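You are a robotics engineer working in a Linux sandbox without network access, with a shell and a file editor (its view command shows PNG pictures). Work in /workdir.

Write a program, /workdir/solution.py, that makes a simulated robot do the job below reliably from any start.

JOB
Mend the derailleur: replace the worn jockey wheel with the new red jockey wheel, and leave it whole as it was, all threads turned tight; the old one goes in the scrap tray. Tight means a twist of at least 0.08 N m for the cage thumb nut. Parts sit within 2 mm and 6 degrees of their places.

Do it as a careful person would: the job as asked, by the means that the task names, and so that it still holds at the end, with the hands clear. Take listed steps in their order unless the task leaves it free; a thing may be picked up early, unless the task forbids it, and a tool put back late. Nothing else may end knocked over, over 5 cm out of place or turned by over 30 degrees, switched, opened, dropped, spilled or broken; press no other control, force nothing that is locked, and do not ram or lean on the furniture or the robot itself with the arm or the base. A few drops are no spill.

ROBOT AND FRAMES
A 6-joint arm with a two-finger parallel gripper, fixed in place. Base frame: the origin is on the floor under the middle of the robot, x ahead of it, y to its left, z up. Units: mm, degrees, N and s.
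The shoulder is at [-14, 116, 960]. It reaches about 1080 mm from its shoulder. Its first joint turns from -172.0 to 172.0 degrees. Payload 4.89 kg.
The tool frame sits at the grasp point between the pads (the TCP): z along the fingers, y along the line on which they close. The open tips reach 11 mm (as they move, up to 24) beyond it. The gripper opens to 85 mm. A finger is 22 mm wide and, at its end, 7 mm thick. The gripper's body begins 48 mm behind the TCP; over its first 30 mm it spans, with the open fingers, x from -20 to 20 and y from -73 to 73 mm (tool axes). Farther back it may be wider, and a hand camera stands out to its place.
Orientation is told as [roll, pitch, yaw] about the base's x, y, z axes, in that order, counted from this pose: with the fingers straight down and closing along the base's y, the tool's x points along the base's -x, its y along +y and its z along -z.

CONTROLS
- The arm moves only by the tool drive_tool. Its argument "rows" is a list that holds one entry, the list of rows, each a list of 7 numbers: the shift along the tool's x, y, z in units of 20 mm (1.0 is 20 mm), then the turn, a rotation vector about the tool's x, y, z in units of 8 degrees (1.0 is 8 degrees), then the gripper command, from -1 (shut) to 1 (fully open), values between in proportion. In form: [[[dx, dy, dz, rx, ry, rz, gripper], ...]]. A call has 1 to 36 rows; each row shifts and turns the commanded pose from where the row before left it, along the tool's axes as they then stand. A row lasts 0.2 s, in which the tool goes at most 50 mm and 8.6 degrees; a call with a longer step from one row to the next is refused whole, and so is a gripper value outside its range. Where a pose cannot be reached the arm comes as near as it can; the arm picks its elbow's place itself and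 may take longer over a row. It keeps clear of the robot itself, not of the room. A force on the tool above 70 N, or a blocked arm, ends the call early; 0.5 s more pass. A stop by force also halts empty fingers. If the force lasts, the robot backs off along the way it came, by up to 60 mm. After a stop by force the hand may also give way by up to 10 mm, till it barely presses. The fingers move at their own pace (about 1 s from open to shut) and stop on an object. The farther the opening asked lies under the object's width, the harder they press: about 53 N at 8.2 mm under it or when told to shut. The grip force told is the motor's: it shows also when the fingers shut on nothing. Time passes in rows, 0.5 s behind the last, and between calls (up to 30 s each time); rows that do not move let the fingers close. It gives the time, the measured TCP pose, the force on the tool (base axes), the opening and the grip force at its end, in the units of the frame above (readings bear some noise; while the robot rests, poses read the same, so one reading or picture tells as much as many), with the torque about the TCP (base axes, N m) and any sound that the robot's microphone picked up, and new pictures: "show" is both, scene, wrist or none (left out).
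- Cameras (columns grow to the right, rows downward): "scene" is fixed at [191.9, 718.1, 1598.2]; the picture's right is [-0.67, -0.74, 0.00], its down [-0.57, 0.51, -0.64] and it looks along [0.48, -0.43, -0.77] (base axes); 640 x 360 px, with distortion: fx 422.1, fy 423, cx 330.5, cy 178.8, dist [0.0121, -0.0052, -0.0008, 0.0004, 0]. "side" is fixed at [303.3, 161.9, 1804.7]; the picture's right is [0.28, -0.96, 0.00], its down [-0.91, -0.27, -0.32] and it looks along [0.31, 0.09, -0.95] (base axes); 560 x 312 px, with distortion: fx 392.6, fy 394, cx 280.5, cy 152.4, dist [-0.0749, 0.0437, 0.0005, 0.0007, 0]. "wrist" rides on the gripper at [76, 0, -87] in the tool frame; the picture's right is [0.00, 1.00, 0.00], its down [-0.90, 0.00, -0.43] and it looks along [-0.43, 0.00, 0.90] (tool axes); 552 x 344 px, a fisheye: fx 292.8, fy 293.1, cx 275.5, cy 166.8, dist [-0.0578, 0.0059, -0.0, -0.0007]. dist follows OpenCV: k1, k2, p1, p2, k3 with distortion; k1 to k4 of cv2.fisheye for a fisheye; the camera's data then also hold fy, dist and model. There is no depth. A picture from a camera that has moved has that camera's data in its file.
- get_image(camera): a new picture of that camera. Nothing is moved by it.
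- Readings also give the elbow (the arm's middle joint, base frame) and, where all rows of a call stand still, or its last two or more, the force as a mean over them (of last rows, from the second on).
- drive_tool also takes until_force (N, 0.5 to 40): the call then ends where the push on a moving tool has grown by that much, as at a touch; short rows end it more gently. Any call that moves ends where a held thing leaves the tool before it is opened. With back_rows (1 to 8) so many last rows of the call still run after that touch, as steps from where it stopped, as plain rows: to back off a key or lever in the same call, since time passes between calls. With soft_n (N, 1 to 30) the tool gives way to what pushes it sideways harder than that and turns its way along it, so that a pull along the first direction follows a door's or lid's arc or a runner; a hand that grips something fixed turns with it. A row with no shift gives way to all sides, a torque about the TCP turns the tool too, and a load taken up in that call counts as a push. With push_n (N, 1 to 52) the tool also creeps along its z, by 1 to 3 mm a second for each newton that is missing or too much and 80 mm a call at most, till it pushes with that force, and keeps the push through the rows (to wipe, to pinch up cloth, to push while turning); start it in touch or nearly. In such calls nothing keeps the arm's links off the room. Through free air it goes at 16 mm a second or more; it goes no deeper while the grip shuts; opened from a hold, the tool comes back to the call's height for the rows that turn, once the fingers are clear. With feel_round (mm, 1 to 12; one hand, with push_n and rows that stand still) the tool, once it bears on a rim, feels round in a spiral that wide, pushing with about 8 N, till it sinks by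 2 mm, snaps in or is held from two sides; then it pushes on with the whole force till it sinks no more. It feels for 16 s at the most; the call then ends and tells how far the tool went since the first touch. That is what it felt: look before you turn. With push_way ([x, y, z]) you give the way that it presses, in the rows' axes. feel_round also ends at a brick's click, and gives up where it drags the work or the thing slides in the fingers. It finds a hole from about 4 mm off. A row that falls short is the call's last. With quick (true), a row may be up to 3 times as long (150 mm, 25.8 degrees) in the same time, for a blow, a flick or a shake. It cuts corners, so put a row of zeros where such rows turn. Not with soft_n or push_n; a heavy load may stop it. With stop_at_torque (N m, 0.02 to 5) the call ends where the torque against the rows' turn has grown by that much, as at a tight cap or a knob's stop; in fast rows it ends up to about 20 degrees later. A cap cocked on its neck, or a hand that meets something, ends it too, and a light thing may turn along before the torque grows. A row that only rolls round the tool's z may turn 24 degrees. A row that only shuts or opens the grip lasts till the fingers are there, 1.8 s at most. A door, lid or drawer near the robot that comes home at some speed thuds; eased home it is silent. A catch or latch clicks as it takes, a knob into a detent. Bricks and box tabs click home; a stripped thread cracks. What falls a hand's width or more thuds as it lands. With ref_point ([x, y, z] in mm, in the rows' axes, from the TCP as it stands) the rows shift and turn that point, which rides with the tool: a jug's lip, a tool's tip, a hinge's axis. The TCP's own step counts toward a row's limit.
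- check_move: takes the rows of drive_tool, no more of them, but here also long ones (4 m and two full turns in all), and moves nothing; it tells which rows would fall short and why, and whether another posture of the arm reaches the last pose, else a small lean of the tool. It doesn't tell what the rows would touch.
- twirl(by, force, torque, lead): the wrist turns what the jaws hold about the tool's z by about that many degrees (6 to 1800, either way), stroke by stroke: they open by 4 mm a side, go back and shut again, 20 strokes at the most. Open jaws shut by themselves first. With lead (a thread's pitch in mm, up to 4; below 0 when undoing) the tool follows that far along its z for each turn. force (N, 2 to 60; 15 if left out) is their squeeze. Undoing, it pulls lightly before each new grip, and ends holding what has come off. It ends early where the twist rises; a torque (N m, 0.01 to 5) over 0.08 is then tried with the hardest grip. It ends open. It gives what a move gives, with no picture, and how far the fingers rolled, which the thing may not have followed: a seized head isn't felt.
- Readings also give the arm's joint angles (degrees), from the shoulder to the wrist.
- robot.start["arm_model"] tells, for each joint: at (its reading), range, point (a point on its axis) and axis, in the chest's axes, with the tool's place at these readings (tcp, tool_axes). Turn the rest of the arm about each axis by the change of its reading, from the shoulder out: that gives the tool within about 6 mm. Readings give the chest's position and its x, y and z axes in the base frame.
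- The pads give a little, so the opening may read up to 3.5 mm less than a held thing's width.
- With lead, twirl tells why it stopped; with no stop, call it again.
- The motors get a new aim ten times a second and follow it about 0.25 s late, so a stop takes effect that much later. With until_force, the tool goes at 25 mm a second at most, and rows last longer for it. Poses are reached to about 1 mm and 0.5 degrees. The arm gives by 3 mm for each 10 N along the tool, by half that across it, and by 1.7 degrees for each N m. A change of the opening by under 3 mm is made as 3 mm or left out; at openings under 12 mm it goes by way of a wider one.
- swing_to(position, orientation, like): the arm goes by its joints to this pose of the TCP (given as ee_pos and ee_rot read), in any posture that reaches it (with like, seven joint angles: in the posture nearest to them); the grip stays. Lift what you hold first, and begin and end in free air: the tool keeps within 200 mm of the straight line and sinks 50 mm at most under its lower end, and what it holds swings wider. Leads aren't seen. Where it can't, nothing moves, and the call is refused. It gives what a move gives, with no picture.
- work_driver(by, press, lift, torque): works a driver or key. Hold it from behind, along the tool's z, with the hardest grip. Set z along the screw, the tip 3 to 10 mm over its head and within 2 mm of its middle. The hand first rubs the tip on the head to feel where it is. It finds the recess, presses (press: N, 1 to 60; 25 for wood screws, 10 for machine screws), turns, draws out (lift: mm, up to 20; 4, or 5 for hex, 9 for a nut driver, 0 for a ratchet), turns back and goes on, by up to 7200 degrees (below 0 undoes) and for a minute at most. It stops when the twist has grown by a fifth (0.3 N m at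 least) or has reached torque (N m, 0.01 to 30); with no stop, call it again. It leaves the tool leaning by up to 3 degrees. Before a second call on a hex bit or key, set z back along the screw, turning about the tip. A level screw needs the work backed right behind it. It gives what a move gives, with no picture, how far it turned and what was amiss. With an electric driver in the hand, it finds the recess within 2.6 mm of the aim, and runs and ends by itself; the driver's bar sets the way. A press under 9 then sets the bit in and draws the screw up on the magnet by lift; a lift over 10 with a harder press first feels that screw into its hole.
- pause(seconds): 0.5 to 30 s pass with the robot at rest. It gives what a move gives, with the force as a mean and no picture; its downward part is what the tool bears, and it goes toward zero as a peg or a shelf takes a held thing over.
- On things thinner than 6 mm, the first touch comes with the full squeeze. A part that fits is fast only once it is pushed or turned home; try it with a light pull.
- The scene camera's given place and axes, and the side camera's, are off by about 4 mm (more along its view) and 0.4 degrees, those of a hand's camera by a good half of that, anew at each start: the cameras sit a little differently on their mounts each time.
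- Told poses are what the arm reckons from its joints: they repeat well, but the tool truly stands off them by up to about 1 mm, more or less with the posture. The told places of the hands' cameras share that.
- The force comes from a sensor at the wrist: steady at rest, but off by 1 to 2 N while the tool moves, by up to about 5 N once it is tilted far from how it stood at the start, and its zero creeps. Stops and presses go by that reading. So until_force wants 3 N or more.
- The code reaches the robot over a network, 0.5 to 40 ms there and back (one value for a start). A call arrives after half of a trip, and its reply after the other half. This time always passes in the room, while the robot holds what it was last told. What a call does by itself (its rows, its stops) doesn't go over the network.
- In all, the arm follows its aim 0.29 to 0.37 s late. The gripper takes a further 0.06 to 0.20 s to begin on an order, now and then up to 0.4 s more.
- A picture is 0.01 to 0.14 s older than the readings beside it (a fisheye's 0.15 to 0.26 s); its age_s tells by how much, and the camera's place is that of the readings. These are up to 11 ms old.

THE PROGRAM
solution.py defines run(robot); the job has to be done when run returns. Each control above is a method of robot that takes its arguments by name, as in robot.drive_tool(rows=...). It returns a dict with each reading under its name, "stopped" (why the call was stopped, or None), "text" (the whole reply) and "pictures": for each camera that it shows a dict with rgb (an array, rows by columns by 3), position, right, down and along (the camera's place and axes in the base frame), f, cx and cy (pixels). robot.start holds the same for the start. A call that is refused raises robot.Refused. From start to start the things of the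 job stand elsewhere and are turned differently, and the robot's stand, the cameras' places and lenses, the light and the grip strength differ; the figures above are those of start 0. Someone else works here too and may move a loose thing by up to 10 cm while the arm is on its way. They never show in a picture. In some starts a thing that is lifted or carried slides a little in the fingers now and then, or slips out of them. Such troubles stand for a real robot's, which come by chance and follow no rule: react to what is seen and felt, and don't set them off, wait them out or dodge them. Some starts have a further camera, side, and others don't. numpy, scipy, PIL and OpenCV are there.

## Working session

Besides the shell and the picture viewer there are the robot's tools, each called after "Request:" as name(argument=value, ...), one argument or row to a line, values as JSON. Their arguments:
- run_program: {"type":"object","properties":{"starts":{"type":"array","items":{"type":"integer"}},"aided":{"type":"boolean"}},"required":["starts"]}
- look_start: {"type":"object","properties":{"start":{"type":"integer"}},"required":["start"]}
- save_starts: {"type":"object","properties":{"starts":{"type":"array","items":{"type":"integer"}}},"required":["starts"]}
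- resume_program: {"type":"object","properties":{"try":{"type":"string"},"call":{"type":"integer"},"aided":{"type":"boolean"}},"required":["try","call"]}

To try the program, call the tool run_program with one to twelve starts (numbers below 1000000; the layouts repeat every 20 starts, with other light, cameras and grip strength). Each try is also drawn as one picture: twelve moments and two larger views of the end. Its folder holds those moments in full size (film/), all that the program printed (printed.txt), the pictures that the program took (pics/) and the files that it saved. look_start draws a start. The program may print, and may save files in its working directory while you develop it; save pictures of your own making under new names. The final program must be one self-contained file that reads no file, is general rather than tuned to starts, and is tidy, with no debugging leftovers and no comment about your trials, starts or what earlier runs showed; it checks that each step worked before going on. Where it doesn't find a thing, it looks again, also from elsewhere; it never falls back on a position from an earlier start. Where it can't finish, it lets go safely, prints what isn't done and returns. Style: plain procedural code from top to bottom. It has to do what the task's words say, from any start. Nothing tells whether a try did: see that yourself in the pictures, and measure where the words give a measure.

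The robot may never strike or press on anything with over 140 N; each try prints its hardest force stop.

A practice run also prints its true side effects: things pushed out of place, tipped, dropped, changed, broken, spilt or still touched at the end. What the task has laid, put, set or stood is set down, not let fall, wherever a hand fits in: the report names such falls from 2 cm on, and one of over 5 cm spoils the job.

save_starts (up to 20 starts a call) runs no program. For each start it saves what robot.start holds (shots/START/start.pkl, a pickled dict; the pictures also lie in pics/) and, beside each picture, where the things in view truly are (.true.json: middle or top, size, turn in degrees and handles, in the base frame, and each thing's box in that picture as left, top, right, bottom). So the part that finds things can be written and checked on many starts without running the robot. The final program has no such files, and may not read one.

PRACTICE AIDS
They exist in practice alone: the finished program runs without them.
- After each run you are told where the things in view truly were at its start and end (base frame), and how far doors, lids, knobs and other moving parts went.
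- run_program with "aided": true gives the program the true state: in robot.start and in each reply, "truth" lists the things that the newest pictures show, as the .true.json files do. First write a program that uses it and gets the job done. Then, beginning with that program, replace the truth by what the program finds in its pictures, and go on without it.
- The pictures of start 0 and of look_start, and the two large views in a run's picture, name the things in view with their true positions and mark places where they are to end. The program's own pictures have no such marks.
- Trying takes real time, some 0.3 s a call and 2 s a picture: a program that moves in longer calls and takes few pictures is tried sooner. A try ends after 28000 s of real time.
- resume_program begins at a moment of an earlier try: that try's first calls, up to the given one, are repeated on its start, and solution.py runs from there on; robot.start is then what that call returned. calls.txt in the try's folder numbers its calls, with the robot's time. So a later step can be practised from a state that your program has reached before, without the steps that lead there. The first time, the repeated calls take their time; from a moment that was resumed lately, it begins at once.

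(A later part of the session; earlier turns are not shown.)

```bash
cd /workdir && cat p3_motion.py
```

```text
# ---------------------------------------------------------------- room for the hand

def tip_reach(opening):
    """How far the fingertips stand beyond the TCP; they swing on links as they close."""
    return np.sqrt(57.5 ** 2 - (opening / 2 - 5.7) ** 2) - 33


def hand_points(opening):
    """Points that fill the fingers as they close, their links, the gripper's body, the wrist and the camera."""
    tip, inner = -tip_reach(opening), opening / 2
    blocks = [((-HALF_FINGER, HALF_FINGER, 5), (inner - 3, inner + 7, 3), (tip, tip + 36, 7)),
              ((-19, 19, 5), (inner, inner + 12, 2), (tip + 40, 48, 5)),
              ((-13, 13, 3), (inner + 20, inner + 31, 2), (tip + 44, 78, 7)),
              ((-20, 20, 3), (0, 36, 3), (48, 78, 3)),
              ((-42, 42, 5), (0, 42, 3), (80, 260, 7)),
              ((-100, -55, 3), (0, 25, 2), (68, 110, 3))]
    half = np.vstack([np.stack(np.meshgrid(*(np.linspace(*axis) for axis in axes)), -1).reshape(-1, 3)
                      for axes in blocks])
    return np.vstack([half, half * (1, -1, 1)])


def gaps(points, part):
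    """How far points lie beside, over and under each box (a row) of all the bodies but the part's."""
    along = (bench["studs"][1] - bench["studs"][0]) / STUD_SPACING
    bodies = [(bench["board"], BENCH_BODY),
              (Pose(bench["jig"].centre, np.c_[np.cross(along, UP), along, UP]), DERAILLEUR_BODY)]
    bodies += [(thing["pose"], thing["kind"].body) for thing in things.values() if thing is not part]
    rows = []
    for pose, body in bodies:
        for box in np.array(body, float):
            local = (points - pose.centre) @ pose.turn - box[:3]
            beside = np.linalg.norm(np.maximum(np.abs(local[:, :2]) - box[3:5], 0), axis=1) - box[6]
            rows.append((beside, local[:, 2] - box[5], -local[:, 2] - box[5]))
    return np.swapaxes(rows, 0, 1)


def height_over_ground(point, part):
    beside, over, _ = gaps(point[None], part)
    return over[(beside <= 0) & (over > 0)].min(initial=np.inf)


def lack_of_room(grasp, part):
    """By how much the open hand comes too near to other things; it may just touch them from above."""
    beside, over, under = gaps(grasp.pose.centre + hand_points(grasp.opening) @ grasp.pose.turn.T, part)
    return np.maximum(3 - np.maximum(np.maximum(beside, under), over + 4.5), 0).max(axis=1).sum()


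def roomiest(grasps, part):
    """The cheapest grasp, counting the lack of room, the wrist's turn and the ways that proved blocked."""
    def own_cost(grasp):
        turn = grasp.pose.turn
        blocked = sum(abs(turn[:, 1] @ other[:, 1]) > 0.9 and turn[:, 2] @ other[:, 2] > 0.98
                      for other in part["blocked"])
        return grasp.cost + 0.03 * abs(yaw_of(bench["board"].turn.T @ turn) - 2) + 25 * blocked

    best, best_cost = None, np.inf
    for grasp in sorted(grasps, key=own_cost):
        if own_cost(grasp) < best_cost:
            cost = own_cost(grasp) + 8 * lack_of_room(grasp, part)
            if cost < best_cost:
                best, best_cost = grasp, cost
    return best


def pitched_at(point, turn, pitch, opening):
    """The pose of a hand that is pitched from a turn and has the lowest edge of its fingertips at a point."""
    turn = turn @ turned([0, pitch, 0])
    return Pose(point + turn @ [-np.sign(pitch) * HALF_FINGER, 0, tip_reach(opening)], turn)


def grasps_of(part):
    """The ways to grip a part: square to its sides or teeth, off its centre and with the hand pitched if need be."""
    kind, pose = part["kind"], part["pose"]
    offsets = (0, -5, 5, -8, 8) + ((-STUD_SPACING / 2, STUD_SPACING / 2) if kind is PLATE else ())
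    pitches = (0, -15, 15) + ((-30, 30, 45, 60) if kind.height > 10 else ())
    grasps = []
    for yaw, offset, pitch in product(np.arange(0, 359, kind.grip_step), offsets, pitches):
        x, y = (kind.outline[:, :2] @ yawed(yaw)[:2, :2]).T
        width = np.ptp(y[np.abs(x - offset) <= HALF_FINGER])
        turn = pose.turn @ yawed(yaw)
        tips = pose.centre + turn @ [offset + np.sign(pitch) * 4, 0, kind.grip_height - tip_reach(width)]
        cost = 0.6 * min(abs(offset), 12) + (8 + 0.15 * abs(pitch) if pitch else 0)
        grasps.append(Grasp(pitched_at(tips, turn, pitch, width), width + FINGER_PLAY, cost))
    return grasps


# ---------------------------------------------------------------- moving the hand

def note(reply, fresh_aim=False):
    """Keep a reply's readings. The arm's aim starts anew from them once a call has bent its way."""
    turn = Rotation.from_euler("xyz", reply["ee_rot"], degrees=True).as_matrix()
    hand.update(reply=reply, pose=Pose(np.array(reply["ee_pos"], float), turn))
    if fresh_aim or reply.get("stopped"):
        hand.update(aim=hand["pose"], readings=0)
    return reply


def check_hold(robot):
    """Raise Trouble if the part that should be in the fingers is not."""
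    part = hand["part"]
    if part and hand["reply"]["grasp_force"] < 5:
        let_go(robot)
        note(robot.pause(seconds=2))
        raise Trouble(f"the {part['name']} has slipped out of the fingers")


def drive(robot, steps, **options):
    """Run steps (a shift in mm and a rotation vector, in the tool's axes). Tells whether they were stopped."""
    grip = np.clip(hand["opening"] / 42.5 - 1, -1, 1)
    rows = [[float(value) for value in (*step[:3] / 20, *step[3:] / 8, grip)] for step in np.array(steps)]
    for first in range(0, len(rows), 36):
        reply = note(robot.drive_tool(rows=[rows[first:first + 36]], **options), fresh_aim="push_n" in options)
        check_hold(robot)
        if reply["stopped"]:
            return True
    return False


def move(robot, position, turn=None, step=30, touch=None):
    """Go straight to a pose. With touch (N), tells whether a touch ended the move."""
    start = hand["aim"]
    turn = start.turn if turn is None else turn
    mid_range = hand["pose"].turn @ yawed(hand["reply"]["joint angles"][-1])
    first, last = rotation_vector(mid_range.T @ start.turn), rotation_vector(mid_range.T @ turn)
    shift = position - start.centre
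    count = int(max(np.linalg.norm(shift) / step, np.linalg.norm(last - first) / 8)) + 1
    frames = [mid_range @ turned(vector) @ TOOL_AXES for vector in np.linspace(first, last, count + 1)]
    steps = [np.r_[a.T @ shift / count, rotation_vector(a.T @ b)] for a, b in zip(frames, frames[1:])]
    hand["aim"] = Pose(position, turn)
    if touch:
        return drive(robot, steps, until_force=touch)
    stopped = drive(robot, steps + [np.zeros(6)])
    miss, twist = hand["pose"].centre - position, rotation_vector(turn.T @ hand["pose"].turn)
    if stopped or np.linalg.norm(miss) > 6 or np.linalg.norm(twist) > 4:
        hand["aim"] = hand["pose"]
        raise Trouble("the arm did not get to its aim")
    # The readings scatter round the aim that the arm keeps, so their mean tells it best.
    hand["readings"] = 1 if np.linalg.norm(miss) > 1.5 else min(hand["readings"] + 1, 6)
    hand["aim"] = Pose(position + miss / hand["readings"], turn @ turned(twist / hand["readings"]))
    return False


def set_opening(robot, opening):
    hand["opening"] = opening
    drive(robot, [np.zeros(6)])


def way_back(pose):
    """The way out from a pose: straight up, or along the fingers of a leaning hand."""
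    return UP if tilt_of(pose.turn) < 8 else pose.turn[:, 2]


def drawn_back(pose):
    """The point on the way out from which the hand clears everything."""
    back = way_back(pose)
    return pose.centre + back * (bench["travel"] + 0.6 * tilt_of(pose.turn) - pose.centre[2]) / back[2]


def rise(robot):
    """Draw the hand back, gently at first, till it clears everything."""
    start, end = hand["aim"].centre, drawn_back(hand["aim"])
    if end[2] - start[2] > 2:
        if move(robot, start + (end - start) * min(26 / np.linalg.norm(end - start), 1), step=4, touch=12):
            raise Trouble("the hand is caught")
        move(robot, end, step=20)


def travel(robot, position, turn, opening=None):
    rise(robot)
    if opening is not None:
        hand["opening"] = opening
    move(robot, position, turn)


def reach_for(robot, pose, slow, beyond=0, opening=None):
    """Come down to a pose or beyond it, the last stretch slowly. Tells of a touch."""
    back = way_back(pose)
    travel(robot, drawn_back(pose), pose.turn, opening)
    if opening is not None:
        set_opening(robot, opening)
    if (hand["aim"].centre - pose.centre) @ back > slow + 1 and move(robot, pose.centre + slow * back, step=5, touch=5):
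        return True
    return move(robot, pose.centre - beyond * back, step=1, touch=3)


def feel_height(robot, point, turn, slow=4):
    """The height of the surface near a point, felt with the shut fingers."""
    if not reach_for(robot, pitched_at(point, turn, 0, 0), slow, beyond=slow, opening=0):
        raise Trouble("the fingers felt nothing where a part should be")
    drive(robot, np.zeros((6, 6)), push_n=4)
    height = hand["pose"].centre[2] - tip_reach(0)
    rise(robot)
    return height


# ---------------------------------------------------------------- finding things

def snap(robot, name="wrist"):
    return prepare(robot.get_image(camera=name)["pictures"][name], name == "wrist")


def view_from(robot, point, above, yaw=0, ahead=30, sides=(-45, 45)):
    """Wrist pictures of a point from beside each other; the hand does not go behind the board."""
    board = bench["board"]
    turn = board.turn @ yawed(yaw)
    pics = []
    for side in sides:
        local = (point + turn @ [ahead, side, 0] - board.centre) @ board.turn
        local[0] = min(local[0], BOARD_SIZE[0] / 2 - 20)
        position = at_height(board.centre + board.turn @ local, bench["travel"] + above)
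        travel(robot, position, turn, None if hand["part"] else 85)
        pics.append(snap(robot))
    return pics


def resting_heights(kind, step):
    """Heights of a thing's centre, from the table beside the board up to the top of the derailleur."""
    highest = 4 if kind.grip_height is None else 80
    return bench["board"].centre[2] + kind.height / 2 + np.arange(-12, highest, step)


def nuts():
    return things["first nut"], things["second nut"]


def other_nuts(thing):
    """The places of a nut's look-alikes."""
    return [nut["pose"].centre for nut in nuts() if nut is not thing and thing["name"] == nut["name"]]


def recognise_nut(nut, pics, around):
    """A nut's fit in its likeliest posture: it has to match the pictures and rest on what lies under it."""
    def merit(fit):
        hovering = height_over_ground(fit.pose.centre, nut) - fit.kind.height / 2
        return fit.support - 0.03 * min(abs(hovering), 5)

    fits = []
    for kind in (NUT, UPTURNED_NUT, LYING_NUT):
        if kind is not LYING_NUT or max(map(merit, fits)) < 0.75:
            fits.append(recognise(kind, pics, around, resting_heights(kind, 6), other_nuts(nut)))
    return max(fits, key=merit)


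def look_closely(robot, thing, guess, yaw=0, ahead=30):
    """The fit of a thing near a guess, or None."""
    for _ in range(3):
        pics = view_from(robot, guess, 0, yaw, ahead)
        if other_nuts(thing):
            fit = recognise_nut(thing, pics, guess)
        else:
            fit = recognise(thing["kind"], pics, guess, resting_heights(thing["kind"], 6), [])
        if fit.support < 0.45 or colour_share(fit.kind, pics, fit.pose) < 0.3:
            return None
        if apart(fit.pose.centre, guess) < 25:
            return fit if fit.support > 0.6 else None
        guess = fit.pose.centre
    return None


def locate(robot, thing):
    """Find a thing where it was last seen, else from farther off and from other sides."""
    board, last = bench["board"], thing["pose"]
    kind = NUT if other_nuts(thing) else thing["kind"]
    middle, left, right = (board.centre + board.turn @ [-40, y, 0] for y in (0, 220, -220))
    lookouts = [(last.centre, 90, 0, 30, 160), (bench["jig"].centre, 0, 0, -60, 120), (middle, 190, 0, 30, 400),
                (last.centre, 90, 70, 0, 160), (last.centre, 90, -70, 0, 160),
                (left, 130, 0, 30, 240), (right, 130, 0, 30, 240)]
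    fit = look_closely(robot, thing, last.centre)
    for point, above, yaw, ahead, reach in lookouts:
        if fit is None:
            pics = view_from(robot, point, above, yaw, ahead)
            guess = search(kind, pics, point, reach, resting_heights(kind, 12), other_nuts(thing))
            fit = look_closely(robot, thing, guess.centre, yaw, ahead)
    if fit is None:
        raise Trouble(f"the {thing['name']} is not to be seen")
    pose = fit.pose
    if fit.kind.symmetry:
        yaw = yaw_of(pose.turn)
        pose = Pose(pose.centre, pose.turn @ yawed(nearest_yaw(yaw, fit.kind.symmetry, yaw_of(last.turn)) - yaw))
    if apart(pose.centre, last.centre) > 10:
        thing["blocked"] = []
    thing.update(kind=fit.kind, pose=pose)
    return pose


def free_spot(robot, near, radius):
    """The point of the board nearest to near that has bare board all round it."""
    pic, = view_from(robot, near, 70, sides=[0])
    grid = level_grid(at_height(near, bench["board"].centre[2]), 250, 2)
    bare = sample(greenish(pic["img"], 1.2), project(pic, grid)) > 0.5
    room = 2 * cv2.distanceTransform(bare.astype(np.uint8), cv2.DIST_L2, 5)
    cost = apart(grid, near) + 50 * np.maximum(radius - room, 0)
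    return grid[np.unravel_index(np.argmin(cost), cost.shape)]


# ---------------------------------------------------------------- holding parts

def held_pose():
    """Where the held part is, from where it sits in the hand."""
    pose, held = hand["pose"], hand["held"]
    return Pose(pose.centre + pose.turn @ held.centre, pose.turn @ held.turn)


def keep_in_hand(part, pose):
    own = hand["pose"]
    hand.update(part=part, held=Pose((pose.centre - own.centre) @ own.turn, own.turn.T @ pose.turn))


def hand_for(centre, yaw):
    """The hand's pose that puts the held part at a centre, level and at a yaw."""
    turn = yawed(yaw) @ hand["held"].turn.T
    return Pose(centre - turn @ hand["held"].centre, turn)


def grip(robot, part, width):
    """Shut the fingers on a part; they centre it between them."""
    set_opening(robot, width - 7)
    if hand["reply"]["grasp_force"] < 5 or not -4 < hand["reply"]["finger_gap"] - width < 5:
        set_opening(robot, width + FINGER_PLAY)
        raise Trouble(f"the fingers did not close on the {part['name']}")
    keep_in_hand(part, part["pose"])
    hand["held"].centre[1] = 0
    hand["width"] = width
    part["blocked"] = []


def let_go(robot):
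    hand["part"]["pose"] = held_pose()
    hand["part"] = None
    set_opening(robot, hand["width"] + FINGER_PLAY)


def take(robot, part, grasp):
    """Reach for a part, grip it and lift it clear."""
    width = grasp.opening - FINGER_PLAY
    part["blocked"].append(grasp.pose.turn)
    if reach_for(robot, grasp.pose, slow=part["kind"].height / 2 + 8, opening=grasp.opening):
        if hand["pose"].centre[2] - grasp.pose.centre[2] > 2.5:
            raise Trouble(f"something is in the fingers' way to the {part['name']}")
        move(robot, hand["aim"].centre + (tip_reach(width) - tip_reach(grasp.opening)) * way_back(grasp.pose), step=1)
    grip(robot, part, width)
    rise(robot)


def drag_clear(robot, part):
    """Press the shut fingers on a flat part and drag it the way that has the most room."""
    def room(way):
        beside, over, _ = gaps(pose.centre + np.outer([15, 30, 45, 60], way), part)
        return np.where(over < -2, np.minimum(beside, 90), 90).min(axis=0).sum()

    pose = part["pose"]
    top = pose.centre + part["kind"].height / 2 * UP
    press = roomiest([Grasp(pitched_at(top, yawed(yaw), pitch, 0), 0, 0.1 * abs(pitch))
                      for yaw in range(0, 360, 15) for pitch in (-30, -15, 0, 15, 30, 45, 60)], part)
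    way = max((bench["board"].turn @ yawed(yaw)[:, 0] for yaw in range(0, 360, 45)), key=room)
    part["blocked"].append(press.pose.turn)
    if not reach_for(robot, press.pose, slow=8, beyond=6, opening=0) or hand["pose"].centre[2] > press.pose.centre[2] + 5:
        raise Trouble(f"the fingers do not get onto the {part['name']}")
    axes = hand["pose"].turn @ TOOL_AXES
    drive(robot, [np.r_[1.5 * way @ axes, 0, 0, 0]] * 36, push_n=3, push_way=list(map(float, -UP @ axes)))
    rise(robot)


def pick(robot, part):
    """Find a part and lift it; a flat one that leaves the hand no room is first dragged clear."""
    for _ in range(4):
        low = locate(robot, part).centre[2] < bench["board"].centre[2] + 30
        grasp = roomiest(grasps_of(part), part)
        if lack_of_room(grasp, part) < 3 or not low or other_nuts(part):
            break
        drag_clear(robot, part)
    take(robot, part, grasp)


def see_held(robot):
    """Measure where the part sits in the fingers, since it may have slid."""
    part, expected = hand["part"], held_pose()
    kind, pics, axes = part["kind"], [snap(robot)], hand["pose"].turn
    fit = refine(kind, pics, expected, [3, 3, 0.3, 0.1, 0.1, 5])
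    shifted = np.linalg.norm(fit.pose.centre - expected.centre) > 1.5
    if shifted or fit.support < 0.75:
        starts = [Pose(expected.centre + axes @ [x, 0, -z], turned(pitch * axes[:, 1]) @ expected.turn)
                  for x, z in ((0, 0), (0, 3), (0, 6), (-4, 0), (4, 0)) for pitch in (0, -12, 12)]
        slid = best_of(refine(kind, pics, start, [3, 3, 3, 3, 8, 8]) for start in starts)
        if slid.support > fit.support + (0 if shifted else 0.08):
            fit = slid
    if fit.support > 0.55:
        keep_in_hand(part, fit.pose)
    if fit.support <= 0.55 or tilt_of(hand["held"].turn) > 6:
        raise Trouble(f"the {part['name']} sits askew in the fingers")


def lower(robot, pose, slow, beyond):
    """Bring the held part down till it touches. Gives the height that it stops short of the hand's pose."""
    if not reach_for(robot, pose, slow, beyond):
        raise Trouble(f"nothing is there to bear the {hand['part']['name']}")
    return hand["pose"].centre[2] - pose.centre[2]


def set_down(robot, surface, yaw, slow=10):
    """Set the held part down on a point of a surface: at a yaw, or its opposite, unless the part is round."""
    part = hand["part"]
    centre = surface + part["kind"].height / 2 * UP
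    step = 180 if part["kind"].symmetry >= 180 else 5
    place = roomiest([Grasp(hand_for(centre, yaw + more), hand["width"] + FINGER_PLAY, 0)
                      for more in range(0, 360, step)], part)
    if lower(robot, place.pose, slow, beyond=10) > slow:
        raise Trouble(f"something lies where the {part['name']} was to go")
    let_go(robot)
    rise(robot)


def thread_on(robot, target, slack):
    """Lower the held part over the studs to within slack of its target, feeling for the holes; let it go."""
    def hand_pose():
        yaw = yaw_of(target.turn)
        if part["kind"] is not PLATE:
            yaw = nearest_yaw(yaw, part["kind"].symmetry or 1, yaw_of(bench["jig"].turn @ hand["held"].turn))
        return hand_for(target.centre, yaw)

    def height_left():
        return held_pose().centre[2] - target.centre[2]

    part = hand["part"]
    on_tips = bench["jig"].centre[2] + STUD_TIP + part["kind"].height / 2 - target.centre[2]
    travel(robot, drawn_back(hand_pose()), hand_pose().turn)
    see_held(robot)
    lower(robot, hand_pose(), slow=on_tips + 4, beyond=5)
    for feeling in ({}, {"feel_round": 3}):
        if on_tips - 3 < height_left() < on_tips + 4:
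            drive(robot, np.zeros((8, 6)), push_n=5, **feeling)
    if not -4 < height_left() < on_tips - 3 or apart(held_pose().centre, target.centre) > 4:
        raise Trouble(f"the {part['name']} does not go onto the stud")
    for radius in (0.8, 1.3):
        if height_left() > slack:
            circle = np.vstack([(0, 0), arc(radius, np.arange(0, 361, 30)), (0, 0)])
            drive(robot, np.c_[np.diff(circle, axis=0), np.zeros((len(circle) - 1, 4))], push_n=4)
    let_go(robot)


def tip_nut(robot, nut):
    """Grip a fallen nut with the hand pitched one way and set it down with the hand pitched the other way.

    That takes an upturned nut onto its side, and a lying one onto its collar.
    """
    pose = nut["pose"]
    if nut["kind"] is LYING_NUT:
        headings, pitches, point = [pose.turn], (48, -35), pose.centre + 2.5 * pose.turn[:, 0]
    else:
        headings, pitches, point = [bench["board"].turn @ yawed(yaw) for yaw in (90, -90)], (-25, 50), pose.centre
    arm = tip_reach(NUT_WIDTH) - 2
    turns = [heading @ turned([0, pitches[0], 0]) for heading in headings]
    grasp = roomiest([Grasp(Pose(point + arm * turn[:, 2], turn), NUT_WIDTH + FINGER_PLAY, 0) for turn in turns], nut)
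    take(robot, nut, grasp)
    after = grasp.pose.turn @ turned([0, pitches[1] - pitches[0], 0])
    lower(robot, Pose(point + arm * after[:, 2], after), slow=14, beyond=10)
    let_go(robot)
    nut["pose"] = pose
    rise(robot)
```

```bash
cd /workdir && cat p4_job.py p8_drop.py p9_dev.py build.sh show.sh tv.py vis.py ed.py
```

```text
# ---------------------------------------------------------------- the steps of the job

def new_thing(name, kind, pose):
    return {"name": name, "kind": kind, "pose": pose, "blocked": []}


def find_bench(robot):
    """Find the board from afar, then look down on it."""
    board = None
    for name in list(robot.start["pictures"]):
        board = board or find_board(snap(robot, name))
    for yaw in (0, 45, -45):
        if board is None:
            move(robot, at_height(hand["aim"].centre, robot.start["ee_pos"][2] + 120), yawed(yaw))
            board = find_board(snap(robot))
    if board is None:
        raise Trouble("the board is not to be seen")
    hand["opening"] = 85
    height = max(board.centre[2] + 310, hand["aim"].centre[2])
    move(robot, at_height(board.centre - board.turn @ [25, 0, 0], height), board.turn)
    board = find_board(snap(robot)) or board
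    bench.update(board=board, travel=board.centre[2] - BOARD_TOP + TRAVEL + 15)


def find_nut_pair(pics):
    """The rough pose of the middle between the two nuts, its y along their line."""
    board, found = bench["board"], []
    for _ in range(2):
        rough = search(NUT, pics, board.centre, 140, board.centre[2] - BOARD_TOP + np.arange(-24, 25, 6), found)
        found.append(refine(NUT, pics, rough, [4, 4, 8, 0.01, 0.01, 0.01]).pose.centre)
    line = found[1] - found[0]
    if abs(np.linalg.norm(line) - STUD_SPACING) > 8:
        raise Trouble("the two thumb nuts are not to be seen")
    yaw = nearest_yaw(np.degrees(np.arctan2(-line[0], line[1])), 180, yaw_of(board.turn))
    return Pose(np.mean(found, axis=0), yawed(yaw))


def studs_of(jig):
    return jig.centre + np.outer([-1, 1], jig.turn[:, 1]) * STUD_SPACING / 2


def plate_seat(jig):
    return Pose(jig.centre + PLATE_SEAT * UP, jig.turn @ yawed(90))


def fit_studs(pics, rough):
    """Fit the pair of nuts and the wrist camera's mount together; the nuts' height is taken as given."""
    def jig_of(v):
        return Pose(rough.centre + [v[0], v[1], 0], rough.turn @ yawed(v[2]))

    def poses_of(v):
        camera["mount"] = v[3:]
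        return [Pose(stud, rough.turn) for stud in studs_of(jig_of(v))]

    fitted, support = fit_outlines(NUT, pics, poses_of, [10, 10, 5, 3, 3, 4, 0.3, 0.3, 0.3], (16, 12, 8, 5, 3, 2, 2))
    camera["mount"] = fitted[3:] if support > 0.6 else np.zeros(6)
    if support <= 0.6:
        raise Trouble("the thumb nuts do not show clearly")
    return jig_of(fitted)


def measure_derailleur(robot):
    """Find the studs by their nuts, learn the camera's mount on them, and feel the heights to restore."""
    def worn_share(stud):
        return max(colour_share(WORN_WHEEL, pics, Pose(stud + WHEEL_SEAT * UP, yawed(yaw))) for yaw in range(0, 33, 4))

    find_bench(robot)
    board = bench["board"]
    overview = view_from(robot, board.centre, 150, ahead=-10, sides=(-60, 60))
    jig, pics = find_nut_pair(overview), list(overview)
    for yaw, ahead in ((-90, 0), (0, 20), (90, 0)):
        travel(robot, at_height(jig.centre + jig.turn @ [ahead, 0, 0], bench["travel"]), jig.turn @ yawed(yaw))
        pics.append(snap(robot))
    jig = fit_studs(pics, jig)
    top = feel_height(robot, studs_of(jig)[1] + NUT.height / 2 * UP, jig.turn, slow=12)
    jig = fit_studs(pics, Pose(at_height(jig.centre, top - NUT.height / 2), jig.turn))
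    studs = np.array(sorted(studs_of(jig), key=worn_share, reverse=True))
    board = Pose(at_height(board.centre, jig.centre[2] + BOARD_TOP), board.turn)
    bench.update(jig=jig, studs=studs, board=board, travel=jig.centre[2] + TRAVEL)
    things.update({"first nut": new_thing("thumb nut", NUT, Pose(studs[0], jig.turn)),
                   "second nut": new_thing("thumb nut", NUT, Pose(studs[1], jig.turn)),
                   "plate": new_thing("cage plate", PLATE, plate_seat(jig)),
                   "worn": new_thing("worn wheel", WORN_WHEEL, Pose(studs[0] + WHEEL_SEAT * UP, jig.turn)),
                   "base": new_thing("jig", JIG_BASE, jig)})
    for key, name, kind in (("new", "new wheel", NEW_WHEEL), ("tray", "scrap tray", TRAY), ("rests", "rest", RESTS)):
        things[key] = new_thing(name, kind, search(kind, overview, board.centre, 340, resting_heights(kind, 6)[2:5]))
    locate(robot, things["rests"])
    if apart(locate(robot, things["base"]).centre, jig.centre) > 2:
        raise Trouble("the jig has been shifted")


def follow_jig(robot):
    """See whether the jig has been shifted; its studs and the parts on them go along with it."""
    base, before = things["base"], things["base"]["pose"]
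    now = locate(robot, base)
    now = Pose(at_height(now.centre, before.centre[2]), now.turn)
    studs = np.array([carried(Pose(stud, before.turn), before, now).centre for stud in bench["studs"]])
    base["pose"] = before
    if apart(studs, bench["studs"]).max() > 0.6:
        for thing in things.values():
            if apart(thing["pose"].centre, before.centre) < STUD_SPACING:
                thing["pose"] = carried(thing["pose"], before, now)
        bench.update(jig=carried(bench["jig"], before, now), studs=studs)


def parking_spot(robot, near, radius):
    """A bare spot of the board on the robot's side of the jig."""
    return free_spot(robot, near - bench["jig"].turn @ [115, 0, 0], radius)


def park(robot, spot):
    """Set the held part down on the board; a long one lies along the board."""
    set_down(robot, spot, yaw_of(bench["board"].turn) + 90, slow=20)


def free_hand(robot):
    """Set a held part down on the bare board, and draw the hand back."""
    if hand["part"]:
        size = np.ptp(hand["part"]["kind"].outline[:, 0])
        park(robot, parking_spot(robot, bench["jig"].centre, min(size / 2 + 28, 50)))
    if "travel" in bench:
        rise(robot)


def fetch(robot, part):
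    """Lift a part in a plain grip. One that could only be gripped aslant or by its end is set down and taken anew."""
    for _ in range(3):
        pick(robot, part)
        if tilt_of(hand["held"].turn) < 5 and abs(hand["held"].centre[0]) < 10:
            return
        free_hand(robot)
    raise Trouble(f"there is no plain grip on the {part['name']}")


def twirl_nut(robot, stud, lift, **options):
    """Centre the open fingers on a nut that is lift above its seat, and twirl it. Gives the reply's text."""
    for _ in range(3):
        move(robot, stud + (lift + NUT.grip_height) * UP, bench["jig"].turn, step=2)
        if apart(hand["pose"].centre, stud) < 1:
            break
    reply = note(robot.twirl(**options), fresh_aim=True)
    hand["opening"] = NUT_WIDTH + FINGER_PLAY
    if reply["finger_gap"] < NUT_WIDTH - 4:
        raise Trouble("the thumb nut is not on its stud")
    return reply["text"]


def undo_nut(robot, nut, stud):
    """Twirl a nut off its stud and lift it."""
    lift = np.clip(nut["pose"].centre[2] - stud[2], 0, THREAD_START)
    pose = Pose(stud + (lift + NUT.grip_height) * UP, bench["jig"].turn)
    if reach_for(robot, pose, slow=12, opening=NUT_WIDTH + FINGER_PLAY):
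        raise Trouble("something is in the fingers' way to the thumb nut")
    for force in (30, 30, 30, 40, 60, 60, 60):
        if "come off" in twirl_nut(robot, stud, lift, by=-1800, force=force, lead=-THREAD_PITCH):
            nut["pose"] = Pose(hand["pose"].centre - NUT.grip_height * UP, hand["pose"].turn)
            grip(robot, nut, NUT_WIDTH)
            rise(robot)
            return
        lift = min(lift + 2.2 * THREAD_PITCH, THREAD_START)
    raise Trouble("a thumb nut does not come off")


def stud_under(pose):
    """The stud that a nut at this pose sits on, or None."""
    return next((stud for stud in bench["studs"] if np.linalg.norm(pose.centre - stud - 3 * UP) < 5), None)


def park_nut(robot, index):
    """Take a nut off its stud, or from wherever it has got to, and set it down on the board."""
    nut = nuts()[index]
    follow_jig(robot)
    spot = parking_spot(robot, bench["studs"][index], 38)
    stud = stud_under(locate(robot, nut))
    if stud is None:
        pick(robot, nut)
    else:
        undo_nut(robot, nut, stud)
    park(robot, spot)


def take_off_plate(robot):
    rests = things["rests"]["pose"]
    fetch(robot, things["plate"])
    set_down(robot, rests.centre + RESTS.height / 2 * UP, yaw_of(rests.turn))


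def scrap_worn_wheel(robot):
    """Lay the worn wheel in the scrap tray, unless it lies there."""
    def in_tray():
        pose = locate(robot, tray)
        return np.all(np.abs((locate(robot, worn).centre - pose.centre) @ pose.turn) < [28, 38, 10])

    worn, tray = things["worn"], things["tray"]
    if in_tray():
        return
    bench.setdefault("wheel turn", bench["jig"].turn.T @ worn["pose"].turn)
    fetch(robot, worn)
    set_down(robot, at_height(locate(robot, tray).centre, bench["board"].centre[2] + TRAY_FLOOR), 0)
    if not in_tray():
        raise Trouble("the worn wheel is not in the tray")


def fit_new_wheel(robot):
    follow_jig(robot)
    wheel = things["new"]
    seat = Pose(bench["studs"][0] + WHEEL_SEAT * UP, bench["jig"].turn @ bench["wheel turn"])
    fetch(robot, wheel)
    thread_on(robot, seat, slack=1.5)
    if np.linalg.norm(locate(robot, wheel).centre - seat.centre) > 2.5:
        raise Trouble("the new wheel is not on its seat")


def fit_plate(robot):
    follow_jig(robot)
    seat = plate_seat(bench["jig"])
    fetch(robot, things["plate"])
    thread_on(robot, seat, slack=0.5)
    top = seat.centre + PLATE.height / 2 * UP
    for end in (-18, 18):
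        if abs(feel_height(robot, top + seat.turn @ [end, 0, 0], seat.turn) - top[2]) > 1.0:
            raise Trouble("the cage plate is not on its seat")


def stand_nut_up(robot, index):
    """See that a nut stands on its collar, and not on a stud."""
    nut = nuts()[index]
    if stud_under(locate(robot, nut)) is None and nut["kind"] is NUT:
        return
    park_nut(robot, index)
    for _ in range(4):
        locate(robot, nut)
        if nut["kind"] is NUT:
            return
        tip_nut(robot, nut)
    raise Trouble("a thumb nut does not stand up")


def fit_nut(robot, index):
    follow_jig(robot)
    nut, jig, stud = nuts()[index], bench["jig"], bench["studs"][index]
    stand_nut_up(robot, index)
    fetch(robot, nut)
    if nut["kind"] is not NUT:
        raise Trouble("a thumb nut has fallen over")
    thread_on(robot, Pose(stud + THREAD_START * UP, jig.turn), slack=3)
    lift = THREAD_START
    for _ in range(6):
        text = twirl_nut(robot, stud, lift, by=1800, force=20, lead=THREAD_PITCH, torque=NUT_TORQUE)
        if "rose to the torque" in text:
            break
        lift = max(lift - 2.2 * THREAD_PITCH, 0)
    else:
        raise Trouble("a thumb nut does not come tight")
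    top = stud + NUT.height / 2 * UP
    if abs(feel_height(robot, top, jig.turn) - top[2]) > 1.0:
        raise Trouble("a thumb nut is tight short of its seat")
    nut["pose"] = Pose(stud, jig.turn)


def clear_away(robot):
    move(robot, at_height(hand["aim"].centre, max(hand["aim"].centre[2], bench.get("travel", 0) + 100)))


def attempt(robot, step, *arguments):
    """Do a step, and start it afresh after trouble. Tells whether it worked."""
    for _ in range(ATTEMPTS):
        try:
            free_hand(robot)
            step(robot, *arguments)
            return True
        except (Trouble, robot.Refused) as trouble:
            print(f"Trouble: {trouble}.")
    return False


def run(robot):
    hand.update(part=None, opening=85)
    note(robot.start, fresh_aim=True)
    steps = [("find the derailleur", measure_derailleur),
             ("take off the first thumb nut", park_nut, 0),
             ("take off the second thumb nut", park_nut, 1),
             ("take off the cage plate", take_off_plate),
             ("put the worn wheel in the scrap tray", scrap_worn_wheel),
             ("fit the new wheel", fit_new_wheel),
             ("fit the cage plate", fit_plate),
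             ("screw the first thumb nut tight", fit_nut, 0),
             ("screw the second thumb nut tight", fit_nut, 1),
             ("see that the worn wheel lies in the tray", scrap_worn_wheel)]
    while steps and attempt(robot, *steps[0][1:]):
        steps.pop(0)
    attempt(robot, clear_away)
    print("Not done: " + "; ".join(step[0] for step in steps) + "." if steps else "The derailleur is mended.")

# ---- dev only: deliberate drops
import random as _rnd
_left={}
_attempt=attempt
def attempt(robot,step,*a):
    _left['n']=DROPS
    return _attempt(robot,step,*a)
DROPS=2; ATTEMPTS=16
def _cut(k):
    rows=k['rows'][0]
    if not hand['part'] or len(k)>1 or not _left.get('n') or tilt_of(hand['held'].turn)>5: return False
    if apart(hand['aim'].centre,hand['pose'].centre)<45 or hand['aim'].centre[2]>bench['travel']+40: return False
    n=len(rows)-1; i=_rnd.randrange(-1,n)
    _left['n']-=1
    g=rows[0][6]+25/42.5
    lead=[[0]*6+[g]] if i<0 else []
    k['rows']=[lead+[r if j<i else r[:6]+[g] for j,r in enumerate(rows[:i+3])]]
    _log(f"DROP row {i} of {n} from {_f(hand['pose'].centre,0)} to {_f(hand['aim'].centre,0)}")
    return True
_S['cut']=_cut


# ---- dev only: logging
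import pickle as _pk, time as _tm
_L=open('log.txt','w'); _S={'n':0,'truth':[],'calls':0}
def _log(*a): print(*a,file=_L,flush=True)
def _f(x,n=1): return '('+' '.join(f'{v:.{n}f}' for v in np.ravel(x))+')'
def _p(p): return _f(p.centre)+_f(Rotation.from_matrix(p.turn).as_euler('xyz',degrees=True)) if isinstance(p,Pose) else str(p)
_NAMES={id(NUT):'nut',id(LYING_NUT):'thumb',id(UPTURNED_NUT):'cage t',id(PLATE):'plate',id(WORN_WHEEL):'worn',id(NEW_WHEEL):'red j',id(TRAY):'tray',id(RESTS):'rests',id(JIG_BASE):'jig'}
def _true(kind,c):
    ts=[t for t in _S['truth'] or [] if _NAMES[id(kind)] in t['name'] and 'centre' in t]
    if not ts: return ''
    t=min(ts,key=lambda t:np.linalg.norm(np.array(t['centre'])-c)); return f"TRUE {_f(t['centre'],0)} y{t['yaw']} t{t['tilt']}"
_STD=('clock','ee_pos','ee_rot','wrist_force','ft_torque','finger_gap','grasp_force','joint angles','elbow','chest position','chest axes','mean force',"joints allow a turn about the tool's z of")
class _Proxy:
    def __init__(s,r): s._r=r; s.start=r.start; s.Refused=r.Refused
    def __getattr__(s,name):
        def call(**k):
            cut=name=='drive_tool' and _S.get('cut') and _S['cut'](k)
            r=getattr(s._r,name)(**k); _S['calls']+=1
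            if cut: r=dict(r,stopped='test drop',grasp_force=0)
            if name=='get_image':
                _S['truth']=r.get('truth'); _S['n']+=1
                p=dict(r['pictures'][k['camera']]); p.update(truth=r.get('truth'),mount=camera['mount'].copy(),ee=tuple(hand['pose']),gap=hand['reply']['finger_gap'],held=tuple(hand['held']) if hand['part'] else None)
                _pk.dump(p,open(f"snap_{_S['n']:03d}_.pkl",'wb')); _log(f"      #{_S['calls']} pic {_S['n']}")
            else:
                ex=[l[:200] for l in r['text'].split('\n') if l.split(':')[0] not in _STD and not l.startswith('truth')]
                _log(f"      #{_S['calls']}",name[:5],{a:b for a,b in k.items() if a!='rows'} or '','t',r['clock'],_f(r['ee_pos']),_f(r['ee_rot']),'F',_f(r.get('mean force',r['wrist_force'])),'Tz',r['ft_torque'][2],'gap',r['finger_gap'],r['grasp_force'],' | '.join(ex).replace('stopped: the force on the tool changed by as much as was asked','TOUCH'))
            return r
        return call
def _wrap(name,fmt,pre=None):
    f=globals()[name]
    def g(*a,**k):
        if pre: _log(pre(*a,**k))
        try: r=f(*a,**k)
        except Trouble as t:
            if pre and not hasattr(t,'told'): _log('TROUBLE',t); t.told=1
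            raise
        if fmt: _log(fmt(r,*a,**k))
        return r
    globals()[name]=g
_wrap('refine',lambda r,k,pics,*a:f"      refine {_NAMES[id(k)]} {_p(r[0])} sup {r[1]:.2f}")
_wrap('recognise',lambda r,k,pics,*a:f"    recog {_NAMES[id(k)]} {_p(r[0])} sup {r[1]:.2f} col {colour_share(k,pics,r[0]):.2f}")
_wrap('locate',lambda r,ro,t:f"  LOCATE {t['name']} {_p(r)} {_true(t['kind'],r.centre)}")
_wrap('see_held',lambda r,ro:f"  HELD {hand['part']['name']} {_p(hand['held'])} world {_p(held_pose())} {_true(hand['part']['kind'],held_pose().centre)}")
_wrap('fit_studs',lambda r,*a:f"  STUDS {_p(r)} mount {_f(camera['mount'],2)} {_true(PLATE,r.centre)}")
_wrap('feel_height',lambda r,ro,p,*a,**k:f"  FEEL {r:.2f} diff {r-p[2]:.2f}")
_wrap('lower',lambda r,*a,**k:f"  LOWER left {r:.1f}")
_wrap('let_go',None,lambda *a:f"   LETGO {_p(held_pose())}")
_wrap('follow_jig',lambda r,*a,**k:f"  JIG {_p(bench['jig'])}")
_wrap('take',None,lambda ro,part,g:f"  TAKE {_p(g.pose)} open {g.opening:.0f} cost {g.cost:.1f} lack {lack_of_room(g,part):.1f}")
_wrap('drag_clear',None,lambda *a:"  DRAG")
_wrap('free_spot',lambda r,*a,**k:f"  SPOT {_f(r)}")
for _n in ('measure_derailleur','park_nut','tip_nut','take_off_plate','scrap_worn_wheel','fit_new_wheel','fit_plate','fit_nut'):
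    _wrap(_n,None,lambda *a,_n=_n:_state(_n))
def _state(n):
    _S['step']=(n,)
    return f"STEP {n} call {_S['calls']} t {hand['reply']['clock']}"
_run=run
import builtins as _b
def print(*a,**k):
    if k or not str(a[0]).startswith('Trouble'): _b.print(*a,**k)
def run(robot): _run(_Proxy(robot)); _log('END',hand['reply']['clock'])
#!/bin/sh
cd /workdir; cat p1_head.py p2_vision.py p3_motion.py p4_job.py "$@" > solution.py; python3 -c "import solution" ; rm -f log.txt; wc -l solution.py
#!/bin/sh
# short view of a log
grep -v "^      " $1/log.txt | grep -v "recog\|SPOT\|LETGO\|LOCATE jig\|JIG\|LOCATE scrap\|LOCATE rest" | sed 's/(-\?0.0 -\?0.0 /(/; s/TRUE //; s/LOCATE/LOC/; s/thumb //; s/cage //; s/ of the fingers//' | cut -c1-150
import glob,pickle,sys,time
exec(open('p1_head.py').read()); exec(open('p2_vision.py').read())
import vis
def LD(s,n,run='009'):
    f=glob.glob(f'runs/{run}_start{s}/snap_{n:03d}_*.pkl')
    if not f: return None
    p=prepare(pickle.load(open(f[0],'rb')),True); p['name']=f[0].split('snap_')[1][:-4]; return p
def tr(p,name): return [np.array(t['centre']) for t in p['truth'] if name in t['name'] and 'centre' in t]
def orth(p,c,half,step): return np.clip(sample(p['img'],project(p,level_grid(np.array(c,float),half,step))),0,255).astype(np.uint8)
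def draw(p,kind,pose,half=32,sc=5,img=None):
    uv0=project(p,pose.centre); o=np.round(uv0).astype(int)-half
    M=np.float32([[sc,0,-o[0]*sc],[0,sc,-o[1]*sc]])
    im=np.clip(cv2.warpAffine(p['img'] if img is None else img,M,(int(2*half*sc),int(2*half*sc)),flags=cv2.INTER_CUBIC),0,255).astype(np.uint8)
    if kind is not None:
        pts,_=outline_seen(kind,pose,p)
        for u in (pixels_of(p,pose,pts)-o)*sc: cv2.circle(im,tuple(np.round(u).astype(int)),1,(255,0,255),-1)
    return im
def calib(s,ns=(2,3,4,5)):
    pics=[LD(s,n) for n in ns]; C=tr(pics[0],'plate')[0].copy(); C[2]=824
    def poses(v):
        camera['mount']=v[4:]
        T=yawed(v[3]); return [Pose(C+v[:3]+T@[0,y,0],T) for y in(-37,37)]
    v,sup=fit_outlines(NUT,pics,poses,np.array([10,10,.01,5,3,3,3,.3,.3,.3]),(10,8,5,3,2,2))
    return pics,poses(v),v,sup
def eul(T): return Rotation.from_matrix(T).as_euler('xyz',degrees=True).round(1)
def SN(run,n):
    p=prepare(pickle.load(open(f'runs/{run}/snap_{n:03d}_.pkl','rb')),True); return p
import numpy as np, cv2, pickle
from PIL import Image
def project(p,P):
    P=np.asarray(P,float); d=P-np.asarray(p['position'])
    x,y,z=d@np.asarray(p['right']),d@np.asarray(p['down']),d@np.asarray(p['along'])
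    k=p.get('dist'); fy=p.get('fy',p['f'])
    if p.get('model')=='fisheye':
        r=np.hypot(x,y)+1e-9; t=np.arctan2(r,z); t2=t*t
        s=t*(1+t2*(k[0]+t2*(k[1]+t2*(k[2]+t2*k[3]))))/r; a,b=x*s,y*s
    else:
        a,b=x/z,y/z
        if k is not None:
            r2=a*a+b*b; s=1+r2*(k[0]+r2*(k[1]+r2*k[4]))
            a,b=a*s+2*k[2]*a*b+k[3]*(r2+2*a*a), b*s+k[2]*(r2+2*b*b)+2*k[3]*a*b
    return np.stack([p['cx']+p['f']*a,p['cy']+fy*b],-1)
def ortho(p,c,half,res,ux=(1,0,0),uy=(0,1,0)):
    if np.isscalar(half): half=(half,half)
    a=np.arange(-half[0],half[0]+1e-6,res); b=np.arange(-half[1],half[1]+1e-6,res)
    A,B=np.meshgrid(a,b,indexing='ij')
    P=np.asarray(c,float)+A[...,None]*np.array(ux)+B[...,None]*np.array(uy)
    uv=project(p,P).astype(np.float32)
    return cv2.remap(p['rgb'],uv[...,0],uv[...,1],cv2.INTER_CUBIC)
def grid(im,res,step=10):
    im=im.copy(); h,w=im.shape[:2]; ov=im.copy()
    for k in range(-40,41):
        y=int(round((h-1)/2+k*step/res)); x=int(round((w-1)/2+k*step/res))
        col=(255,0,255) if k==0 else (255,255,0)
        cv2.line(ov,(0,y),(w,y),col,1); cv2.line(ov,(x,0),(x,h),col,1)
    return cv2.addWeighted(im,.6,ov,.4,0)
def save(ims,out,cols):
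    h=max(i.shape[0] for i in ims);w=max(i.shape[1] for i in ims)
    rows=-(-len(ims)//cols)
    W=np.zeros((rows*h,cols*w,3),np.uint8)
    for k,i in enumerate(ims):
        if i.ndim==2: i=np.dstack([i]*3)
        W[(k//cols)*h:(k//cols)*h+i.shape[0],(k%cols)*w:(k%cols)*w+i.shape[1]]=i
    Image.fromarray(W).save(out)
def L(run,n): return pickle.load(open(f'runs/{run}/snap_{n}.pkl','rb'))
def scatter(sets,xr,yr,sc,gs=1):
    W=int((xr[1]-xr[0])*sc[0]);H=int((yr[1]-yr[0])*sc[1]); im=np.full((H,W,3),255,np.uint8)
    f=lambda x,y:(int((x-xr[0])*sc[0]),int((yr[1]-y)*sc[1]))
    gs=(gs,gs) if np.isscalar(gs) else gs
    for x in np.arange(np.ceil(xr[0]/gs[0])*gs[0],xr[1],gs[0]): cv2.line(im,f(x,yr[0]),f(x,yr[1]),(220,220,220)); cv2.putText(im,'%g'%x,(f(x,0)[0],H-3),0,.35,(0,0,0))
    for y in np.arange(np.ceil(yr[0]/gs[1])*gs[1],yr[1],gs[1]): cv2.line(im,f(xr[0],y),f(xr[1],y),(220,220,220)); cv2.putText(im,'%g'%y,(0,f(0,y)[1]),0,.35,(0,0,0))
    for xs,ys,c in sets:
        for x,y in zip(xs,ys): cv2.circle(im,f(x,y),1,c,-1)
    return im
def sub(f,a,b):
    f='/workdir/'+f; s=open(f).read(); assert s.count(a)==1,(f,a,s.count(a)); open(f,'w').write(s.replace(a,b))
```

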